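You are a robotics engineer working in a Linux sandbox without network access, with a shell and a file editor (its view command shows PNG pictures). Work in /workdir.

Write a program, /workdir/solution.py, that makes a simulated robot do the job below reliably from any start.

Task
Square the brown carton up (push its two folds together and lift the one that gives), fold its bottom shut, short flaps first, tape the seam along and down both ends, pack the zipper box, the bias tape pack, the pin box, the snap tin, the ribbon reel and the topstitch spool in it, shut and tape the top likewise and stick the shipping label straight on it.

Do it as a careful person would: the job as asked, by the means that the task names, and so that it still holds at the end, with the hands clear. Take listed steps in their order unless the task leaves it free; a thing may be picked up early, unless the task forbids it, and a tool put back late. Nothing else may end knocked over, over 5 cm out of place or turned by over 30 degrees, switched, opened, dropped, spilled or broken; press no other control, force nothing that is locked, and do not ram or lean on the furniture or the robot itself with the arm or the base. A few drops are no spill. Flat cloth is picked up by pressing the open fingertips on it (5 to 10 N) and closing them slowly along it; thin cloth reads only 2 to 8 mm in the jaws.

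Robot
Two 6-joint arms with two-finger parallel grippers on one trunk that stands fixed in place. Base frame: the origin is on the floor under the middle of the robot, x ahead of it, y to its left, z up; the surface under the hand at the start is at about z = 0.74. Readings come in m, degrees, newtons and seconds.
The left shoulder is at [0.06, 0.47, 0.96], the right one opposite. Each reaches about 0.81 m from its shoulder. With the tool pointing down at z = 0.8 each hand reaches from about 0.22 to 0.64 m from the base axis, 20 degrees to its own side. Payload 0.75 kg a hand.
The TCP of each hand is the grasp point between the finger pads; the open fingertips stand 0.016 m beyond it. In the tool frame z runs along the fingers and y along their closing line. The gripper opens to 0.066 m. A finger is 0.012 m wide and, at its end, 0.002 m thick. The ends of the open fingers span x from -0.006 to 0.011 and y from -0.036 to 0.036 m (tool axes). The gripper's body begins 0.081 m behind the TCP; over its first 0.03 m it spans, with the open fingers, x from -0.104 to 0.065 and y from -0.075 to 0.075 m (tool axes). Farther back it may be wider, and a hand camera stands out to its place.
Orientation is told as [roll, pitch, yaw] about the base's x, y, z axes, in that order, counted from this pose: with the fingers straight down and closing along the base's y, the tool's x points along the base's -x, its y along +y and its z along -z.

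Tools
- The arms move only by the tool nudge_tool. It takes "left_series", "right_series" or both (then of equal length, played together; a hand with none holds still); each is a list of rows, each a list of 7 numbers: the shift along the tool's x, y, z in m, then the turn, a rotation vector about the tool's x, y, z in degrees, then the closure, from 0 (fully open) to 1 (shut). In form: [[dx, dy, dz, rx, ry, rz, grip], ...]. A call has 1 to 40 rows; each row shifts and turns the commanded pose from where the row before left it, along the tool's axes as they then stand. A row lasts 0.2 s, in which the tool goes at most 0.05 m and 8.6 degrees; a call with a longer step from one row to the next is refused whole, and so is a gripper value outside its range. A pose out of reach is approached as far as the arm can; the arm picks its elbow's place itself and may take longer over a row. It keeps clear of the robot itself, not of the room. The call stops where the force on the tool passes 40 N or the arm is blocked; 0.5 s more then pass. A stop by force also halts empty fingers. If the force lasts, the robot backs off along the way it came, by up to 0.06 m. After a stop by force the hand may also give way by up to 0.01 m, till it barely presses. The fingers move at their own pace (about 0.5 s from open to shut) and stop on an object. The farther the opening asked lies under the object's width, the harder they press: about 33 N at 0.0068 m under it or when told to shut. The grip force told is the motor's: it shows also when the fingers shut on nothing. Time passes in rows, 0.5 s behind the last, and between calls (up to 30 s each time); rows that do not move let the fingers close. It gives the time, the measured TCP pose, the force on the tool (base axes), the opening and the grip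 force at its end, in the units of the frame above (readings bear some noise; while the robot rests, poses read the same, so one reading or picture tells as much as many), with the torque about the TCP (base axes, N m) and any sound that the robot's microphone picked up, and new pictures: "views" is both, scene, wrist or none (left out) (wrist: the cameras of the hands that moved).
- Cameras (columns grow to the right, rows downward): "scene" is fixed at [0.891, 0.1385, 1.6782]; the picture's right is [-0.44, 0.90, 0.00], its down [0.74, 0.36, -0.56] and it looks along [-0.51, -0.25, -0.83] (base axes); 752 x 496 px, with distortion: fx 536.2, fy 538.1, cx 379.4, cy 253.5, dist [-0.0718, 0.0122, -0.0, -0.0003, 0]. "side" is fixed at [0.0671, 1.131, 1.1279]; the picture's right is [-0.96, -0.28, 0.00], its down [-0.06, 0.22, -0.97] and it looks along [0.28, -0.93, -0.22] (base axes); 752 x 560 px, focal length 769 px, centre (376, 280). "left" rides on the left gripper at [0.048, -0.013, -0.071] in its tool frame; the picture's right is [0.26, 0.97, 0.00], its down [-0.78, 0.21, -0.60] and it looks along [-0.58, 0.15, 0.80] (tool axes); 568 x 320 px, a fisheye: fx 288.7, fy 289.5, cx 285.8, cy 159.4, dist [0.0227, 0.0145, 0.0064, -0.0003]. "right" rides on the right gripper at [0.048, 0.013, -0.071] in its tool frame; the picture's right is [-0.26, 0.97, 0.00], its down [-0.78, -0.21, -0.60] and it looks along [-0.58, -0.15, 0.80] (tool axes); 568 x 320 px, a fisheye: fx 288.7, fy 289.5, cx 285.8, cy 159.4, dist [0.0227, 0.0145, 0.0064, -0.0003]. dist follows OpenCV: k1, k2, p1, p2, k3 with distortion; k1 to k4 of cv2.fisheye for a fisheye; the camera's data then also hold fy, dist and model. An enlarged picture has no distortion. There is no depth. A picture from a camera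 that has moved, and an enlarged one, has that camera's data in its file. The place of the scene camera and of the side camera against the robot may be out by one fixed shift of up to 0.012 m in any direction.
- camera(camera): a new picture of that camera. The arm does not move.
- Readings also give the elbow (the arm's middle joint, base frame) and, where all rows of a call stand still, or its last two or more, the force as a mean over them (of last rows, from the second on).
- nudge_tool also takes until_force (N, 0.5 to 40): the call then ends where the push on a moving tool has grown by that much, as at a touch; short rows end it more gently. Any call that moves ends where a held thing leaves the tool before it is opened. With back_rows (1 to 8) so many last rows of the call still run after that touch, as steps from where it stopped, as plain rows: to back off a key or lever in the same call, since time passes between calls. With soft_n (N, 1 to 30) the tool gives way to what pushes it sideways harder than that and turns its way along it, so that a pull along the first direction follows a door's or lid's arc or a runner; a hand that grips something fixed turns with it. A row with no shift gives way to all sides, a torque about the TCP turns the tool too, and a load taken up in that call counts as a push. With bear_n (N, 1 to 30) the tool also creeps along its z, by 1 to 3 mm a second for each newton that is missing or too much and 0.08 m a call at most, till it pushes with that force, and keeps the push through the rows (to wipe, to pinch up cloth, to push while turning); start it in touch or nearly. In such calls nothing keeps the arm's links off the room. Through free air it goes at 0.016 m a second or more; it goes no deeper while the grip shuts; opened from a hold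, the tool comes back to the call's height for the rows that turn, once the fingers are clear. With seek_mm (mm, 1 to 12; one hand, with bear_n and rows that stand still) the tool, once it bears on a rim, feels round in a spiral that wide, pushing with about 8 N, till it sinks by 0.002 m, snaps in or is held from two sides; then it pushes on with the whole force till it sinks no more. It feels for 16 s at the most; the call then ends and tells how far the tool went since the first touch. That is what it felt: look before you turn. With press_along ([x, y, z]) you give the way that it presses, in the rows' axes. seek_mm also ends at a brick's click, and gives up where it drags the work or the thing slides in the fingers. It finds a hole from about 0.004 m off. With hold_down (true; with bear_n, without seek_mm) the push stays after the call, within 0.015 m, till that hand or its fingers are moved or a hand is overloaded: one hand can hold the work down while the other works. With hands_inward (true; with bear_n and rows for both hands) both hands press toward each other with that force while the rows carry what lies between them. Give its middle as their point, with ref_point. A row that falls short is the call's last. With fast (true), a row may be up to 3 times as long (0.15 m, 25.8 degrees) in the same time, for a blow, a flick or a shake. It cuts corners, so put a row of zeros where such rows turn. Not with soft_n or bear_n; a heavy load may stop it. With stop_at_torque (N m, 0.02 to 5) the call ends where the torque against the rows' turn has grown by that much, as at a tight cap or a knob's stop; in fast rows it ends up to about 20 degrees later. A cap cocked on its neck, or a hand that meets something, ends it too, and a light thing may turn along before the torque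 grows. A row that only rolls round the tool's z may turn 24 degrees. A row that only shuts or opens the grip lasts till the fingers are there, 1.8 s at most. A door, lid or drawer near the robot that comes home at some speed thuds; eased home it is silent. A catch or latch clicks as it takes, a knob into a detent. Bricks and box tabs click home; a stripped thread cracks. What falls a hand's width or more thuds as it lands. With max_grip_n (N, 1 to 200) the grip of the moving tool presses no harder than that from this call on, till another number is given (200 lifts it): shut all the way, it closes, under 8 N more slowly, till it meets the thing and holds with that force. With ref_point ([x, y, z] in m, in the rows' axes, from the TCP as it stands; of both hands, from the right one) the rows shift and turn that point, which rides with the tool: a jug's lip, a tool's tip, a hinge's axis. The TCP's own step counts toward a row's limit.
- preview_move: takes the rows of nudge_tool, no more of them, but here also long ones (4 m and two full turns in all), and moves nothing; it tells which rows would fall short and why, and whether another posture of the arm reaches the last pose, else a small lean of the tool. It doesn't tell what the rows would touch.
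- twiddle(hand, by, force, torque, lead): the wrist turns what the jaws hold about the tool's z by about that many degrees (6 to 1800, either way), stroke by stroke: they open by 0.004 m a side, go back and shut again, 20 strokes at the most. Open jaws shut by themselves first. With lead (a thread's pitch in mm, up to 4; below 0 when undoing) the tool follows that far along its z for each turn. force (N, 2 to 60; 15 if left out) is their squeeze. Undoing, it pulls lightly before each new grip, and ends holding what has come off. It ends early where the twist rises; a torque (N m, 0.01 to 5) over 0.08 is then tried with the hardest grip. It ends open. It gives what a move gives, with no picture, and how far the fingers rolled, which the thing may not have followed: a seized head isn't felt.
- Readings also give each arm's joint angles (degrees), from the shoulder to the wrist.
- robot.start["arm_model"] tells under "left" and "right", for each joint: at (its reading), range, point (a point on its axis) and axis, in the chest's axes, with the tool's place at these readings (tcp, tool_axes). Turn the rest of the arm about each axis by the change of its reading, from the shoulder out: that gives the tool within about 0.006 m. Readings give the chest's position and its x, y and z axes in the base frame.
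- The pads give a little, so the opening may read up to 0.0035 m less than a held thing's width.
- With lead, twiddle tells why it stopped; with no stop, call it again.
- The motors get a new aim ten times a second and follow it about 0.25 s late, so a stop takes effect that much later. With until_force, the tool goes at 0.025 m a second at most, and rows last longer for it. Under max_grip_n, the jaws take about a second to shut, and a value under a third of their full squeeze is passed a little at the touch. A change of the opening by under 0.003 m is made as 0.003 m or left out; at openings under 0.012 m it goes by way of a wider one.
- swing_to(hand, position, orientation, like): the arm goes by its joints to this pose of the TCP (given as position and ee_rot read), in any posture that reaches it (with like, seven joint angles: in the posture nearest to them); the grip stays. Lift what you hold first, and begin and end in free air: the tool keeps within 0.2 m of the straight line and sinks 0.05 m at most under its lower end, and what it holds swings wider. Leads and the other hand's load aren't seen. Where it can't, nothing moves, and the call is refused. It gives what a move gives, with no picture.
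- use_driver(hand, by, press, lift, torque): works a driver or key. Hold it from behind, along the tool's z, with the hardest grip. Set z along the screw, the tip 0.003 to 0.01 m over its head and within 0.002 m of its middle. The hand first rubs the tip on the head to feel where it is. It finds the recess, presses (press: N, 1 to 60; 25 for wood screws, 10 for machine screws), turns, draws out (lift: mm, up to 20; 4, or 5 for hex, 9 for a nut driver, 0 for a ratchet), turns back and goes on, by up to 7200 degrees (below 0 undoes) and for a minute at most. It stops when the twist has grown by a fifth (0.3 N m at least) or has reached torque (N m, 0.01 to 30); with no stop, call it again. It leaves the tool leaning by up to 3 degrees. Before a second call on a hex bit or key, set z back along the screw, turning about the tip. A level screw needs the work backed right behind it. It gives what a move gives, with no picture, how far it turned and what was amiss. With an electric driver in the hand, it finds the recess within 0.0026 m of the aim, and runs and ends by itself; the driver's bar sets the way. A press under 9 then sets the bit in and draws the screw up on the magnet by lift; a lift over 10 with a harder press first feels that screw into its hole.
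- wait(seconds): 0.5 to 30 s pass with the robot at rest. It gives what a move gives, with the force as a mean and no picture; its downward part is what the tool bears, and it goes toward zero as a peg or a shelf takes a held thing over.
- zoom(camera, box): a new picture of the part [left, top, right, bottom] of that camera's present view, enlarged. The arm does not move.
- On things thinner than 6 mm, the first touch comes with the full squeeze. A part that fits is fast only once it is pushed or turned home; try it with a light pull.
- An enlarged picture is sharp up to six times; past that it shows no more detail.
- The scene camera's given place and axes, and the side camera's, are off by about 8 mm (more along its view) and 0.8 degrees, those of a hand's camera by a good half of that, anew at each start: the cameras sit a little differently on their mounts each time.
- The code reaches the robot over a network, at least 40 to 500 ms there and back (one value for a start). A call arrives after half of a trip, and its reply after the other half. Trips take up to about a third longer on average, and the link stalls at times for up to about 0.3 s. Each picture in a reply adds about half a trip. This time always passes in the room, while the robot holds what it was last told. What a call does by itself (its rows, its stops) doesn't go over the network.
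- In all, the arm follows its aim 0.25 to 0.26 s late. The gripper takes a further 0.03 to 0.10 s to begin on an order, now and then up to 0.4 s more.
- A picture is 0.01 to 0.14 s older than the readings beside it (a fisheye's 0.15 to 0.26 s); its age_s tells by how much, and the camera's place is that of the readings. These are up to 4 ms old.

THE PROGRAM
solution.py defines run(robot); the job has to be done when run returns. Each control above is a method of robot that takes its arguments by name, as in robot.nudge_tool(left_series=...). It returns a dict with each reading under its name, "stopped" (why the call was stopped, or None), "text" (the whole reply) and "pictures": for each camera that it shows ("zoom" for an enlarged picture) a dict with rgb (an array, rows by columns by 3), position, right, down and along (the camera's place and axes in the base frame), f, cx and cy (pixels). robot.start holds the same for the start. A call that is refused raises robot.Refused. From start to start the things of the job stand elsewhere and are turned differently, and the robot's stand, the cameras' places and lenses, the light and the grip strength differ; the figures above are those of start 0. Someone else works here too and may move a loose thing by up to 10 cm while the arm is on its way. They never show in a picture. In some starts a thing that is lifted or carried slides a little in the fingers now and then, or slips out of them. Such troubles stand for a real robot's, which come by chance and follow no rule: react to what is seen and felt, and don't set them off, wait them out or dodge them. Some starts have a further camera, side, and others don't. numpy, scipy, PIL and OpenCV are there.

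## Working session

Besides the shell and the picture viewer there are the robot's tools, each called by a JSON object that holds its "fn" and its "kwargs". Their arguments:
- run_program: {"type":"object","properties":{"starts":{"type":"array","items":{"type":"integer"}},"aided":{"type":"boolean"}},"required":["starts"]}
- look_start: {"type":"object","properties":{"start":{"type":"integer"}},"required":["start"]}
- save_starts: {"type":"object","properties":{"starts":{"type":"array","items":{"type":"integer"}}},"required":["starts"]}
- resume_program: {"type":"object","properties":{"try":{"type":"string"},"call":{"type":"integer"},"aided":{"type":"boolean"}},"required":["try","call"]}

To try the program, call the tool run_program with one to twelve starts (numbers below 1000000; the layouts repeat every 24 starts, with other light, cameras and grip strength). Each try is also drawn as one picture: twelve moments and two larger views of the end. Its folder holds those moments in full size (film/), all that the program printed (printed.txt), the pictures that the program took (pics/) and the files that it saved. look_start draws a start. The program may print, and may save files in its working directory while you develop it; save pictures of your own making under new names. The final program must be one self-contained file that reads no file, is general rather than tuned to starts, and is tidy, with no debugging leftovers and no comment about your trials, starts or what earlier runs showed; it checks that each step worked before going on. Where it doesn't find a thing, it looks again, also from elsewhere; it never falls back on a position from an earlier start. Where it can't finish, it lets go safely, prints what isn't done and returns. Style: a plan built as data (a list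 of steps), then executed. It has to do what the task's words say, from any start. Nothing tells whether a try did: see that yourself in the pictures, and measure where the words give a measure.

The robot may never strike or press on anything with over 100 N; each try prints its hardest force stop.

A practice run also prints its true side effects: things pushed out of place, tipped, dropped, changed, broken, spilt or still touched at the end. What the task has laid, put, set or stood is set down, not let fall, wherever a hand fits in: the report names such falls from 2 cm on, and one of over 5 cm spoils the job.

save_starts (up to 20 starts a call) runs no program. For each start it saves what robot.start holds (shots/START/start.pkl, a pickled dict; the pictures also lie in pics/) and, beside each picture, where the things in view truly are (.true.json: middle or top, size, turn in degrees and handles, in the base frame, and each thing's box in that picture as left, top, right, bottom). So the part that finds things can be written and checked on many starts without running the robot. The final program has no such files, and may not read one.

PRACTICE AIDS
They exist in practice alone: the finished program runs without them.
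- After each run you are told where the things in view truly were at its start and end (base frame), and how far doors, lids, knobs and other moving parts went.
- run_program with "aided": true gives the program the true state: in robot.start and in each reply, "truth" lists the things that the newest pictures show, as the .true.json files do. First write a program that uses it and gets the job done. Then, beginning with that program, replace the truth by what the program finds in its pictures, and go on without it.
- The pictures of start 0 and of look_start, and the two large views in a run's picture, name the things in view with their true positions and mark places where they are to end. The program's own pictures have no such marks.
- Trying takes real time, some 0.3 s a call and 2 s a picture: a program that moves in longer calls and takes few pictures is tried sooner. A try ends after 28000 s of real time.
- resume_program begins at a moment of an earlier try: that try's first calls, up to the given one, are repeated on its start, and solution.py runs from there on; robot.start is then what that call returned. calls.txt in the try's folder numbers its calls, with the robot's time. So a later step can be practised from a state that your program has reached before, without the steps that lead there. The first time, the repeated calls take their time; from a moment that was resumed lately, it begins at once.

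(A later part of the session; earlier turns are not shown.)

{"fn": "run_program", "kwargs": {"starts": [4,10,16,6,0], "aided": true}}

```text
start 4: the program ran to its end; ended at 510 s after 300 calls; force stops 2, the hardest at 45 N; side effects: none; picture: runs/072_start4/film.png
truly, at the start (base frame, m): brown carton middle [0.481, -0.186, 0.742], turned -95.0 degrees; zipper box middle [0.312, 0.185, 0.754], turned 107.0 degrees; brown carton inside top [0.437, -0.183, 0.828], turned -95.0 degrees; bias tape pack middle [0.397, 0.015, 0.751], turned -95.0 degrees; pin box middle [0.443, 0.125, 0.752], turned 87.0 degrees; snap tin middle [0.299, 0.09, 0.755], turned -178.0 degrees; ribbon reel middle [0.548, -0.013, 0.754], turned -90.0 degrees; topstitch spool middle [0.513, 0.201, 0.768], turned -103.0 degrees; shipping label middle [0.622, 0.06, 0.815], turned -90.0 degrees; brown carton left bottom flap middle [0.394, -0.144, 0.749], turned to 0.0 degrees (shut 90.0, open 0.0); brown carton front bottom flap middle [0.388, -0.179, 0.742], turned to 0.0 degrees (shut 90.0, open 0.0); label feeder middle [0.648, 0.06, 0.777], turned -90.0 degrees; brown carton left wall middle [0.484, -0.151, 0.749], turned to 2.0 degrees (shut 90.0, open 0.0); brown carton back bottom flap middle [0.374, -0.348, 0.752], turned to 0.0 degrees (shut 90.0, open 0.0); brown carton right bottom flap middle [0.375, -0.383, 0.745], turned to -0.0 degrees (shut 90.0, open 0.0)
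truly, at the end (base frame, m): brown carton middle [0.276, -0.215, 0.876], turned -33.0 degrees; zipper box middle [0.358, 0.692, 0.754], turned 179.0 degrees; brown carton inside top [0.323, -0.142, 0.921], turned -33.0 degrees; bias tape pack middle [0.358, 0.612, 0.751], turned 0.0 degrees; pin box middle [0.446, 0.531, 0.752], turned 179.0 degrees; snap tin middle [0.363, 0.53, 0.755], turned -119.0 degrees; ribbon reel middle [0.452, 0.616, 0.754], turned -75.0 degrees; topstitch spool middle [0.513, 0.201, 0.768], turned -103.0 degrees; shipping label middle [0.622, 0.06, 0.815], turned -90.0 degrees; brown carton back bottom flap middle [0.363, -0.071, 0.97], turned to 8.3 degrees (shut 90.0, open 0.0); brown carton front bottom flap middle [0.276, -0.215, 0.97], turned to 0.1 degrees (shut 90.0, open 0.0); brown carton left bottom flap middle [0.256, -0.096, 0.926], turned to 85.9 degrees (shut 90.0, open 0.0); brown carton back wall middle [0.366, -0.066, 0.876], turned to 88.3 degrees (shut 90.0, open 0.0); brown carton left wall middle [0.219, -0.074, 0.876], turned to 91.7 degrees (shut 90.0, open 0.0); brown carton right bottom flap middle [0.388, -0.185, 0.934], turned to 75.8 degrees (shut 90.0, open 0.0); brown carton right wall middle [0.423, -0.207, 0.876], turned to 91.7 degrees (shut 90.0, open 0.0)
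truly, parts that move: brown carton left bottom flap turns from 90 (shut) to 0 (open) degrees: 0 at the start, -19.4 to 154.7 on the way, 85.9 at the end; brown carton front bottom flap turns from 90 (shut) to 0 (open) degrees: 0 at the start, -1.5 to 6.9 on the way, 0.1 at the end; brown carton left wall turns from 90 (shut) to 0 (open) degrees: 2 at the start, 2 to 92.2 on the way, 91.7 at the end; brown carton back bottom flap turns from 90 (shut) to 0 (open) degrees: 0 at the start, -1.4 to 19.1 on the way, 8.3 at the end; brown carton right bottom flap turns from 90 (shut) to 0 (open) degrees: -0 at the start, -4.2 to 138.6 on the way, 75.8 at the end; brown carton back wall turns from 90 (shut) to 0 (open) degrees: 178 at the start, 45 to 178 on the way, 88.3 at the end; brown carton right wall turns from 90 (shut) to 0 (open) degrees: 2 at the start, 2 to 135 on the way, 91.7 at the end; brown carton left top flap turns from 90 (shut) to 0 (open) degrees: 0 at the start, 0 to 0 on the way, 0 at the end
== turn_over [] call 295 t=503
core.Setback: carton lost

start 10: the program ran to its end; ended at 831 s after 468 calls; force stops 0; side effects: parcel back top is still touched; picture: runs/072_start10/film.png
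truly, at the start (base frame, m): brown carton middle [0.373, -0.135, 0.742], turned -68.0 degrees; zipper box middle [0.376, 0.212, 0.754], turned 72.0 degrees; brown carton inside top [0.332, -0.152, 0.828], turned -68.0 degrees; bias tape pack middle [0.415, 0.06, 0.751], turned 154.0 degrees; pin box middle [0.529, 0.152, 0.752], turned 110.0 degrees; snap tin middle [0.315, 0.065, 0.755], turned -151.0 degrees; ribbon reel middle [0.582, -0.068, 0.754], turned -151.0 degrees; topstitch spool middle [0.376, 0.31, 0.768], turned -131.0 degrees; shipping label middle [0.636, 0.111, 0.815], turned -98.0 degrees; brown carton left wall middle [0.36, -0.102, 0.749], turned to 2.0 degrees (shut 90.0, open 0.0); brown carton left bottom flap middle [0.277, -0.137, 0.749], turned to 0.0 degrees (shut 90.0, open 0.0); brown carton front bottom flap middle [0.286, -0.171, 0.742], turned to 0.0 degrees (shut 90.0, open 0.0); brown carton left top flap middle [0.443, -0.068, 0.749], turned to 0.0 degrees (shut 90.0, open 0.0); brown carton front top flap middle [0.46, -0.099, 0.742], turned to 0.0 degrees (shut 90.0, open 0.0); brown carton back wall middle [0.438, -0.292, 0.752], turned to 178.0 degrees (shut 90.0, open 0.0); brown carton back bottom flap middle [0.351, -0.328, 0.752], turned to 0.0 degrees (shut 90.0, open 0.0)
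truly, at the end (base frame, m): brown carton middle [0.412, -0.143, 0.747], turned -24.0 degrees; zipper box middle [0.362, 0.692, 0.754], turned -178.0 degrees; brown carton inside top [0.397, -0.185, 0.834], turned -24.0 degrees; bias tape pack middle [0.359, 0.611, 0.751], turned -178.0 degrees; pin box middle [0.451, 0.534, 0.752], turned -174.0 degrees; snap tin middle [0.36, 0.531, 0.755], turned -92.0 degrees; ribbon reel middle [0.453, 0.611, 0.754], turned -68.0 degrees; topstitch spool middle [0.376, 0.31, 0.768], turned -131.0 degrees; shipping label middle [0.636, 0.111, 0.815], turned -98.0 degrees; brown carton back top flap middle [0.462, -0.062, 0.918], turned to 1.9 degrees (shut 90.0, open 0.0); brown carton left top flap middle [0.351, -0.019, 0.837], turned to 12.4 degrees (shut 90.0, open 0.0); brown carton back wall middle [0.424, -0.148, 0.92], turned to 92.3 degrees (shut 90.0, open 0.0); brown carton left wall middle [0.307, -0.096, 0.838], turned to 87.7 degrees (shut 90.0, open 0.0); brown carton front top flap middle [0.45, -0.058, 0.747], turned to 1.1 degrees (shut 90.0, open 0.0); brown carton back bottom flap middle [0.402, -0.194, 0.877], turned to 90.2 degrees (shut 90.0, open 0.0); brown carton left bottom flap middle [0.327, -0.157, 0.835], turned to 90.0 degrees (shut 90.0, open 0.0)
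truly, parts that move: brown carton left wall turns from 90 (shut) to 0 (open) degrees: 2 at the start, 2 to 94.1 on the way, 87.7 at the end; brown carton left bottom flap turns from 90 (shut) to 0 (open) degrees: 0 at the start, -19.6 to 153.3 on the way, 90 at the end; brown carton front bottom flap turns from 90 (shut) to 0 (open) degrees: 0 at the start, -2.5 to 90.3 on the way, 90.2 at the end; brown carton left top flap turns from 90 (shut) to 0 (open) degrees: 0 at the start, 0 to 33.3 on the way, 12.4 at the end; brown carton front top flap turns from 90 (shut) to 0 (open) degrees: 0 at the start, 0 to 1.9 on the way, 1.1 at the end; brown carton back wall turns from 90 (shut) to 0 (open) degrees: 178 at the start, 45 to 178 on the way, 92.3 at the end; brown carton back bottom flap turns from 90 (shut) to 0 (open) degrees: 0 at the start, -1.5 to 90.3 on the way, 90.2 at the end; brown carton right bottom flap turns from 90 (shut) to 0 (open) degrees: -0 at the start, -2.6 to 159 on the way, 90 at the end
== turn_over [] call 439 t=772
core.Setback: the left arm does not reach [ 0.369 -0.101  0.987]

start 16: the program ran to its end; ended at 575 s after 329 calls; force stops 4, the hardest at 47 N; side effects: none; picture: runs/072_start16/film.png
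truly, at the start (base frame, m): brown carton middle [0.427, -0.105, 0.742], turned -90.0 degrees; zipper box middle [0.305, 0.235, 0.754], turned 124.0 degrees; brown carton inside top [0.382, -0.105, 0.828], turned -90.0 degrees; bias tape pack middle [0.389, 0.175, 0.751], turned -91.0 degrees; pin box middle [0.49, 0.212, 0.752], turned -66.0 degrees; snap tin middle [0.406, 0.286, 0.755], turned 78.0 degrees; ribbon reel middle [0.502, 0.046, 0.754], turned 25.0 degrees; topstitch spool middle [0.629, 0.062, 0.768], turned 169.0 degrees; shipping label middle [0.622, 0.16, 0.815], turned -90.0 degrees; brown carton left bottom flap middle [0.337, -0.07, 0.749], turned to 0.0 degrees (shut 90.0, open 0.0); brown carton front bottom flap middle [0.333, -0.105, 0.742], turned to 0.0 degrees (shut 90.0, open 0.0); brown carton left wall middle [0.427, -0.07, 0.749], turned to 2.0 degrees (shut 90.0, open 0.0); brown carton back bottom flap middle [0.333, -0.275, 0.752], turned to 0.0 degrees (shut 90.0, open 0.0); brown carton back wall middle [0.427, -0.275, 0.752], turned to 178.0 degrees (shut 90.0, open 0.0); brown carton left top flap middle [0.517, -0.07, 0.749], turned to 0.0 degrees (shut 90.0, open 0.0); brown carton front top flap middle [0.521, -0.105, 0.742], turned to 0.0 degrees (shut 90.0, open 0.0)
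truly, at the end (base frame, m): brown carton middle [0.435, -0.165, 0.871], turned -68.0 degrees; zipper box middle [0.305, 0.235, 0.754], turned 124.0 degrees; brown carton inside top [0.513, -0.133, 0.919], turned -68.0 degrees; bias tape pack middle [0.359, 0.531, 0.751], turned 0.0 degrees; pin box middle [0.49, 0.212, 0.752], turned -66.0 degrees; snap tin middle [0.406, 0.286, 0.755], turned 78.0 degrees; ribbon reel middle [0.361, 0.616, 0.754], turned 70.0 degrees; topstitch spool middle [0.344, 0.69, 0.768], turned -97.0 degrees; shipping label middle [0.622, 0.16, 0.815], turned -90.0 degrees; brown carton left bottom flap middle [0.484, -0.063, 0.92], turned to 90.0 degrees (shut 90.0, open 0.0); brown carton left wall middle [0.471, -0.022, 0.873], turned to 87.7 degrees (shut 90.0, open 0.0); brown carton front bottom flap middle [0.473, -0.149, 0.924], turned to 88.5 degrees (shut 90.0, open 0.0); brown carton back bottom flap middle [0.556, -0.122, 0.926], turned to 90.3 degrees (shut 90.0, open 0.0); brown carton right wall middle [0.562, -0.248, 0.875], turned to 87.7 degrees (shut 90.0, open 0.0); brown carton front top flap middle [0.419, -0.172, 0.782], turned to -28.5 degrees (shut 90.0, open 0.0); brown carton left top flap middle [0.478, -0.032, 0.785], turned to 13.9 degrees (shut 90.0, open 0.0)
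truly, parts that move: brown carton left bottom flap turns from 90 (shut) to 0 (open) degrees: 0 at the start, -17.9 to 151.6 on the way, 90 at the end; brown carton front bottom flap turns from 90 (shut) to 0 (open) degrees: 0 at the start, -1.4 to 90.3 on the way, 88.5 at the end; brown carton left wall turns from 90 (shut) to 0 (open) degrees: 2 at the start, 2 to 135 on the way, 87.7 at the end; brown carton back bottom flap turns from 90 (shut) to 0 (open) degrees: 0 at the start, -1.5 to 90.3 on the way, 90.3 at the end; brown carton back wall turns from 90 (shut) to 0 (open) degrees: 178 at the start, 45 to 178 on the way, 92.3 at the end; brown carton left top flap turns from 90 (shut) to 0 (open) degrees: 0 at the start, 0 to 30.7 on the way, 13.9 at the end; brown carton front top flap turns from 90 (shut) to 0 (open) degrees: 0 at the start, -28.6 to 1.3 on the way, -28.5 at the end; brown carton back top flap turns from 90 (shut) to 0 (open) degrees: 0 at the start, -0.2 to 1.9 on the way, -0.2 at the end
== spread_long_flaps [] call 291 t=500
core.Setback: carton lost

start 6: the program ran to its end; ended at 188 s after 114 calls; force stops 0; side effects: none; picture: runs/072_start6/film.png
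truly, at the start (base frame, m): brown carton middle [0.527, -0.271, 0.742], turned -104.0 degrees; zipper box middle [0.307, 0.157, 0.754], turned -79.0 degrees; brown carton inside top [0.484, -0.26, 0.828], turned -104.0 degrees; bias tape pack middle [0.447, -0.003, 0.751], turned -88.0 degrees; pin box middle [0.341, -0.079, 0.752], turned -105.0 degrees; snap tin middle [0.611, 0.186, 0.755], turned -180.0 degrees; ribbon reel middle [0.588, -0.08, 0.754], turned -69.0 degrees; topstitch spool middle [0.364, 0.025, 0.768], turned -103.0 degrees; shipping label middle [0.552, 0.083, 0.815], turned -91.0 degrees; brown carton front bottom flap middle [0.436, -0.248, 0.742], turned to 0.0 degrees (shut 90.0, open 0.0); brown carton back bottom flap middle [0.395, -0.413, 0.752], turned to 0.0 degrees (shut 90.0, open 0.0); brown carton left bottom flap middle [0.448, -0.215, 0.749], turned to 0.0 degrees (shut 90.0, open 0.0); brown carton back wall middle [0.486, -0.436, 0.752], turned to 178.0 degrees (shut 90.0, open 0.0); brown carton left wall middle [0.536, -0.237, 0.749], turned to 2.0 degrees (shut 90.0, open 0.0); label feeder middle [0.578, 0.082, 0.777], turned -91.0 degrees; brown carton front top flap middle [0.618, -0.294, 0.742], turned to 0.0 degrees (shut 90.0, open 0.0)
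truly, at the end (base frame, m): brown carton middle [0.537, -0.264, 0.742], turned -112.0 degrees; zipper box middle [0.364, 0.612, 0.754], turned 2.0 degrees; brown carton inside top [0.496, -0.248, 0.829], turned -112.0 degrees; bias tape pack middle [0.355, 0.696, 0.751], turned 2.0 degrees; pin box middle [0.446, 0.537, 0.752], turned 4.0 degrees; snap tin middle [0.611, 0.186, 0.755], turned -180.0 degrees; ribbon reel middle [0.452, 0.611, 0.754], turned 8.0 degrees; topstitch spool middle [0.362, 0.533, 0.768], turned -45.0 degrees; shipping label middle [0.552, 0.083, 0.815], turned -91.0 degrees; brown carton back bottom flap middle [0.387, -0.388, 0.752], turned to 0.0 degrees (shut 90.0, open 0.0); brown carton right bottom flap middle [0.378, -0.422, 0.745], turned to 0.0 degrees (shut 90.0, open 0.0); brown carton left bottom flap middle [0.467, -0.198, 0.749], turned to 0.0 degrees (shut 90.0, open 0.0); brown carton back wall middle [0.475, -0.422, 0.752], turned to 178.0 degrees (shut 90.0, open 0.0); brown carton front bottom flap middle [0.45, -0.23, 0.742], turned to -0.0 degrees (shut 90.0, open 0.0); brown carton back top flap middle [0.562, -0.457, 0.752], turned to 0.0 degrees (shut 90.0, open 0.0); label feeder middle [0.578, 0.082, 0.777], turned -91.0 degrees
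truly, parts that move: brown carton front bottom flap turns from 90 (shut) to 0 (open) degrees: 0 at the start, 0 to 0 on the way, -0 at the end; brown carton back bottom flap turns from 90 (shut) to 0 (open) degrees: 0 at the start, 0 to 0 on the way, 0 at the end; brown carton left bottom flap turns from 90 (shut) to 0 (open) degrees: 0 at the start, 0 to 0 on the way, 0 at the end; brown carton back wall turns from 90 (shut) to 0 (open) degrees: 178 at the start, 178 to 178 on the way, 178 at the end; brown carton left wall turns from 90 (shut) to 0 (open) degrees: 2 at the start, 2 to 2 on the way, 2 at the end; brown carton front top flap turns from 90 (shut) to 0 (open) degrees: 0 at the start, 0 to 0 on the way, -0 at the end; brown carton left top flap turns from 90 (shut) to 0 (open) degrees: 0 at the start, 0 to 0 on the way, 0 at the end; brown carton right bottom flap turns from 90 (shut) to 0 (open) degrees: -0 at the start, -0 to -0 on the way, 0 at the end
== line_up [] call 103 t=171
TypeError: 'NoneType' object is not subscriptable

start 0: the program ran to its end; ended at 225 s after 136 calls; force stops 0; side effects: none; picture: runs/072_start0/film.png
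truly, at the start (base frame, m): brown carton middle [0.405, -0.165, 0.742], turned -70.0 degrees; zipper box middle [0.32, 0.252, 0.754], turned -30.0 degrees; brown carton inside top [0.363, -0.18, 0.828], turned -70.0 degrees; bias tape pack middle [0.349, 0.028, 0.751], turned -89.0 degrees; pin box middle [0.407, 0.156, 0.752], turned -176.0 degrees; snap tin middle [0.445, 0.071, 0.755], turned 22.0 degrees; ribbon reel middle [0.293, 0.12, 0.754], turned 166.0 degrees; topstitch spool middle [0.522, 0.187, 0.768], turned 111.0 degrees; shipping label middle [0.615, 0.09, 0.815], turned -96.0 degrees; brown carton left bottom flap middle [0.309, -0.162, 0.749], turned to 0.0 degrees (shut 90.0, open 0.0); brown carton front bottom flap middle [0.317, -0.197, 0.742], turned to 0.0 degrees (shut 90.0, open 0.0); brown carton left wall middle [0.393, -0.132, 0.749], turned to 2.0 degrees (shut 90.0, open 0.0); brown carton back bottom flap middle [0.374, -0.357, 0.752], turned to 0.0 degrees (shut 90.0, open 0.0); brown carton back wall middle [0.462, -0.325, 0.752], turned to 178.0 degrees (shut 90.0, open 0.0); brown carton left top flap middle [0.478, -0.102, 0.749], turned to 0.0 degrees (shut 90.0, open 0.0); brown carton front top flap middle [0.493, -0.134, 0.742], turned to 0.0 degrees (shut 90.0, open 0.0)
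truly, at the end (base frame, m): brown carton middle [0.589, -0.045, 0.742], turned -111.0 degrees; zipper box middle [0.32, 0.252, 0.754], turned -30.0 degrees; brown carton inside top [0.548, -0.029, 0.828], turned -111.0 degrees; bias tape pack middle [0.362, 0.528, 0.751], turned -2.0 degrees; pin box middle [0.448, 0.528, 0.752], turned 178.0 degrees; snap tin middle [0.367, 0.689, 0.755], turned 69.0 degrees; ribbon reel middle [0.363, 0.608, 0.754], turned -139.0 degrees; topstitch spool middle [0.522, 0.187, 0.768], turned 111.0 degrees; shipping label middle [0.634, 0.135, 0.815], turned -111.0 degrees; brown carton front bottom flap middle [0.502, -0.011, 0.742], turned to 0.2 degrees (shut 90.0, open 0.0); brown carton back bottom flap middle [0.44, -0.17, 0.753], turned to 0.1 degrees (shut 90.0, open 0.0); brown carton left bottom flap middle [0.518, 0.02, 0.749], turned to 0.1 degrees (shut 90.0, open 0.0); brown carton right bottom flap middle [0.431, -0.204, 0.745], turned to 0.2 degrees (shut 90.0, open 0.0); brown carton back wall middle [0.528, -0.204, 0.753], turned to 177.6 degrees (shut 90.0, open 0.0); brown carton left wall middle [0.602, -0.013, 0.749], turned to 2.4 degrees (shut 90.0, open 0.0); label feeder middle [0.658, 0.126, 0.777], turned -111.0 degrees
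truly, parts that move: brown carton left bottom flap turns from 90 (shut) to 0 (open) degrees: 0 at the start, 0 to 3.3 on the way, 0.1 at the end; brown carton front bottom flap turns from 90 (shut) to 0 (open) degrees: 0 at the start, -2.9 to 0.2 on the way, 0.2 at the end; brown carton left wall turns from 90 (shut) to 0 (open) degrees: 2 at the start, 2 to 32.1 on the way, 2.4 at the end; brown carton back bottom flap turns from 90 (shut) to 0 (open) degrees: 0 at the start, -0.9 to 0.6 on the way, 0.1 at the end; brown carton back wall turns from 90 (shut) to 0 (open) degrees: 178 at the start, 147.8 to 178 on the way, 177.6 at the end; brown carton left top flap turns from 90 (shut) to 0 (open) degrees: 0 at the start, 0 to 0 on the way, 0 at the end; brown carton front top flap turns from 90 (shut) to 0 (open) degrees: 0 at the start, 0 to 0 on the way, 0 at the end; brown carton back top flap turns from 90 (shut) to 0 (open) degrees: 0 at the start, 0 to 0.5 on the way, 0.5 at the end
== square_up [] call 92 t=153
core.Setback: the right arm does not reach [0.616 0.038 0.841]
```

```bash
cd /workdir; wc -l dev/*.py; cat dev/core.py
```

```text
   244 dev/core.py
    60 dev/dbg.py
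    69 dev/dry.py
     9 dev/ed.py
    29 dev/geom.py
   126 dev/harness.py
   750 dev/job.py
   295 dev/job_v1.py
   109 dev/lib.py
     4 dev/loader.py
    12 dev/mont.py
    11 dev/pk.py
    25 dev/servo_fit.py
    43 dev/viz.py
    19 dev/x_crease.py
    45 dev/x_flip.py
    56 dev/x_gun.py
    55 dev/x_gunback.py
    35 dev/x_long.py
    58 dev/x_pack.py
    23 dev/x_short.py
    27 dev/x_tape.py
    27 dev/x_tipup.py
    33 dev/x_yaw.py
  2164 total
import numpy as np
from scipy.spatial.transform import Rotation

# ---------------------------------------------------------------- geometry

X, Y, Z = np.eye(3)
TOOL_DOWN = np.diag([-1.0, 1.0, -1.0])


def vec(*values):
    return np.array(values, float)


def unit(v):
    return np.asarray(v, float) / np.linalg.norm(v)


def rot(vector):
    """Rotation matrix of a rotation vector in degrees."""
    return Rotation.from_rotvec(np.array(vector, float), degrees=True).as_matrix()


def rotvec(matrix):
    return Rotation.from_matrix(matrix).as_rotvec(degrees=True)


def sind(angle):
    return np.sin(np.radians(angle))


def cosd(angle):
    return np.cos(np.radians(angle))


def wrap(angle, period=360.0):
    return (angle + period / 2) % period - period / 2


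def attitude(heading, lean, spin=0.0):
    """Tool axes: fingers lean from straight down toward a heading, then spin about themselves.

    Without spin the jaws close across the heading and the camera is on the lower side."""
    return rot(Z * heading) @ rot(Y * -lean) @ TOOL_DOWN @ rot(Z * spin)


# ---------------------------------------------------------------- arms

SIDES = ('left', 'right')
UPPER_ARM, FOREARM, HAND = vec(0.0595, 0, 0.3), 0.3, 0.2
JOINT_MIN, JOINT_MAX = vec(-170, -104, 6, -174, -104, -174), vec(170, 69, 176, 174, 125, 174)
WRIST_REACH = 0.593
ROW_SHIFT, ROW_TURN, CALL_ROWS = 0.0495, 8.5, 40
OPENING = 0.066
COMPLIANCE = vec(0, 0.52, 1.25, 2.0, 2.0, 3.0)


class Setback(Exception):
    """A step did not come out as it should."""


def other_wrist(q):
    return q * vec(1, 1, 1, 1, -1, 1) + vec(0, 0, 0, 180, 0, 180)


class Arm:
    """Kinematics of one arm, and a model of how its soft joints trail their command."""

    def __init__(self, side):
        self.side = side
        self.sign = 1.0 if side == 'right' else -1.0
        self.shoulder = vec(0.06, -0.47 * self.sign, 0.96)
        self.way = np.zeros(6)
        self.grip = 0.0
        self.weight, self.weight_at = 0.0, np.zeros(3)

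    def read(self, reply):
        self.p = np.array(reply[self.side + '_position'])
        self.R = Rotation.from_euler('xyz', reply[self.side + '_ee_rot'], degrees=True).as_matrix() @ TOOL_DOWN
        self.q = np.delete(np.array(reply[self.side + '_joint angles'], float), 2)
        self.width = reply[self.side + '_width']
        self.force = np.array(reply[self.side + '_wrist_force'])

    def chain(self, q):
        """Tool pose, joint axes and points on them."""
        waist = rot(Z * self.sign * q[0])
        upper = waist @ rot(Y * q[1])
        elbow = self.shoulder + upper @ UPPER_ARM
        fore = upper @ rot(Y * q[2]) @ rot(Z * self.sign * q[3])
        wrist = elbow + FOREARM * fore[:, 2]
        R = fore @ rot(Y * q[4]) @ rot(Z * self.sign * q[5])
        axes = np.array([self.sign * Z, waist[:, 1], waist[:, 1], self.sign * fore[:, 2], fore[:, 1],
                         self.sign * R[:, 2]])
        points = np.array([self.shoulder, self.shoulder, elbow, wrist, wrist, wrist])
        return wrist + HAND * R[:, 2], R, axes, points

    def joints(self, p, R, near=None):
        """Joint angles for a pose, in the wrist posture nearest to `near`; None if it is too far off."""
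        w = p - HAND * R[:, 2] - self.shoulder
        a, b, d = np.linalg.norm(UPPER_ARM), FOREARM, np.linalg.norm(w)
        if d > a + b - 0.001:
            return None
        bend = np.arccos(np.clip((d * d - a * a - b * b) / (2 * a * b), -1, 1))
        rise = np.arctan2(np.hypot(w[0], w[1]), w[2]) - np.arctan2(b * np.sin(bend), a + b * np.cos(bend))
        waist, crook = np.arctan2(w[1], w[0]), np.arctan2(UPPER_ARM[0], UPPER_ARM[2])
        M = (rot(Z * np.degrees(waist)) @ rot(Y * np.degrees(rise + bend))).T @ R
        q = np.degrees([self.sign * waist, rise - crook, bend + crook, self.sign * np.arctan2(M[1, 2], M[0, 2]),
                        np.arccos(np.clip(M[2, 2], -1, 1)), self.sign * np.arctan2(M[2, 1], -M[2, 0])])
        if near is None:
            return q
        options = [q, other_wrist(q)]
        return min((near + wrap(option - near) for option in options), key=lambda o: np.abs(o - near).sum())

    def slack(self, p, R):
        """How much farther out the wrist could be at this pose."""
        return WRIST_REACH - np.linalg.norm(p - HAND * R[:, 2] - self.shoulder)

    def reaches(self, p, R):
        q = self.joints(p, R)
        return self.slack(p, R) > 0.004 and (q > JOINT_MIN).all() and (q < JOINT_MAX - 1).all()

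    def lag(self, q, way):
        """How far each joint rests from its command after turning the given way: sag less friction."""
        p, R, axes, points = self.chain(q)
        lever = -np.cross(axes, p - 0.11 * R[:, 2] - points)[:, 2]
        burden = -np.cross(axes, p + R @ self.weight_at - points)[:, 2] * self.weight
        friction = vec(0.22, 0.33 + 1.7 * abs(lever[1]), 0.5, 0.18, 0.28, 0.22)
        return vec(0, 2.4, 1.3, 5.0, 3.0, 0) * lever + COMPLIANCE * burden - way * friction

    def rebase(self):
        """In free air the command follows from the readings."""
        self.goal = (self.p, self.R)
        self.goal_q = self.joints(self.p, self.R, self.q)
        if self.goal_q is None:
            self.goal_q = self.q
        self.aim = self.chain(self.goal_q - self.lag(self.goal_q, self.way))[:2]

    def solve(self, p, R, near=None):
        """Joint angles for a pose; one just out of reach is drawn toward the shoulder."""
        inward = unit(self.shoulder - p + HAND * R[:, 2])
        for self.short in np.arange(0, 0.03, 0.002):
            q = self.joints(p + inward * self.short, R, near)
            if q is not None and q[1] < JOINT_MAX[1] and (near is None or ((q > JOINT_MIN) & (q < JOINT_MAX)).all()):
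                return q
        raise Setback(f'the {self.side} arm does not reach {np.round(p, 3)}')

    def command(self, p, R):
        """The pose to ask for, so that the arm comes to the one given."""
        q = self.solve(p, R, self.goal_q)
        self.way = np.clip(self.way + (q - self.goal_q) / 0.15, -1, 1)
        self.goal, self.goal_q = (p, R), q
        return self.chain(q - self.lag(q, self.way))[:2]


def between(a, b, share):
    return a[0] + (b[0] - a[0]) * share, a[1] @ rot(rotvec(a[1].T @ b[1]) * share)


def row_count(a, b, shift, turn):
    return max(1, int(np.ceil(max(np.linalg.norm(b[0] - a[0]) / shift,
                                  np.linalg.norm(rotvec(a[1].T @ b[1])) / turn) - 1e-6)))


class Rig:
    """Moves both hands through waypoints given in the base frame."""

    def __init__(self, robot):
        self.robot = robot
        self.arms = {side: Arm(side) for side in SIDES}
        self.left, self.right = self.arms['left'], self.arms['right']
        self.note(robot.start)
        for arm in self.arms.values():
            arm.rebase()

    def note(self, reply):
        self.reply = reply
        for arm in self.arms.values():
            arm.read(reply)

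    def call(self, name, **arguments):
        return getattr(self.robot, name)(**arguments)

    def move(self, left=None, right=None, speed=0.2, spin=38.0, free=SIDES, rest=0, **options):
        """Waypoints are (place, axes, closure); None or a missing entry keeps the value before.

        `free` names the hands that end in free air. Returns why the move was stopped, or None."""
        paths = {side: path if isinstance(path, list) else [path]
                 for side, path in zip(SIDES, (left, right)) if path is not None}
        rows = {side: [] for side in paths}
        for index in range(max(map(len, paths.values()))):
            starts, ends = {}, {}
            for side, path in paths.items():
                arm = self.arms[side]
                p, R, grip = (*path[min(index, len(path) - 1)], None, None)[:3]
                starts[side] = arm.goal
                ends[side] = (arm.goal[0] if p is None else p, arm.goal[1] if R is None else R)
                arm.grip = arm.grip if grip is None else float(grip)
            count = max(row_count(starts[side], ends[side], speed * 0.2, spin * 0.2) for side in paths)
            for step in range(1, count + 1):
                self.add_rows(rows, {side: self.arms[side].command(*between(starts[side], ends[side], step / count))
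                                     for side in paths})
        for _ in range(rest):
            self.add_rows(rows, {side: self.arms[side].aim for side in paths})
        for first in range(0, len(rows[next(iter(paths))]), CALL_ROWS):
            series = {side + '_series': rows[side][first:first + CALL_ROWS] for side in paths}
            self.note(self.call('nudge_tool', views='none', **series, **options))
            if self.reply['stopped']:
                break
        for side in paths:
            arm = self.arms[side]
            if self.reply['stopped'] or side in free:
                arm.rebase()
            if self.reply['stopped']:
                arm.aim = (arm.p, arm.R)
        return self.reply['stopped']

    def swing(self, flipped=(), **poses):
        """Takes hands through free air by their joints; `flipped` names those that end with the wrist bent back."""
        ends = {side: self.arms[side].solve(*pose[:2]) for side, pose in poses.items()}
        ends = {side: wrap(other_wrist(q)) if side in flipped or abs(q[3]) > 135 else q
                for side, q in ends.items()}
        count = int(max(np.abs(q - self.arms[side].goal_q).max() for side, q in ends.items()) / 4) + 1
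        paths = {side: [(*self.arms[side].chain(between_joints)[:2], (*poses[side], None)[2])
                        for between_joints in np.linspace(self.arms[side].goal_q, q, count + 1)[1:]]
                 for side, q in ends.items()}
        return self.move(**paths, speed=0.24, spin=42)

    def add_rows(self, rows, aims):
        starts = {side: self.arms[side].aim for side in aims}
        count = max(row_count(starts[side], aims[side], ROW_SHIFT, ROW_TURN) for side in aims)
        for side, aim in aims.items():
            arm = self.arms[side]
            for step in range(1, count + 1):
                (p, R), arm.aim = arm.aim, between(starts[side], aim, step / count)
                rows[side].append([*map(float, R.T @ (arm.aim[0] - p)), *map(float, rotvec(R.T @ arm.aim[1])),
                                   arm.grip])

    def settle(self, within=0.002, tries=3, **poses):
        """Corrects hands in free air until they read close to their poses."""
        for _ in range(tries):
            poses = {side: pose for side, pose in poses.items()
                     if np.linalg.norm(self.arms[side].p - pose[0]) > within}
            if not poses:
                return
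            self.move(**poses, rest=1)
```

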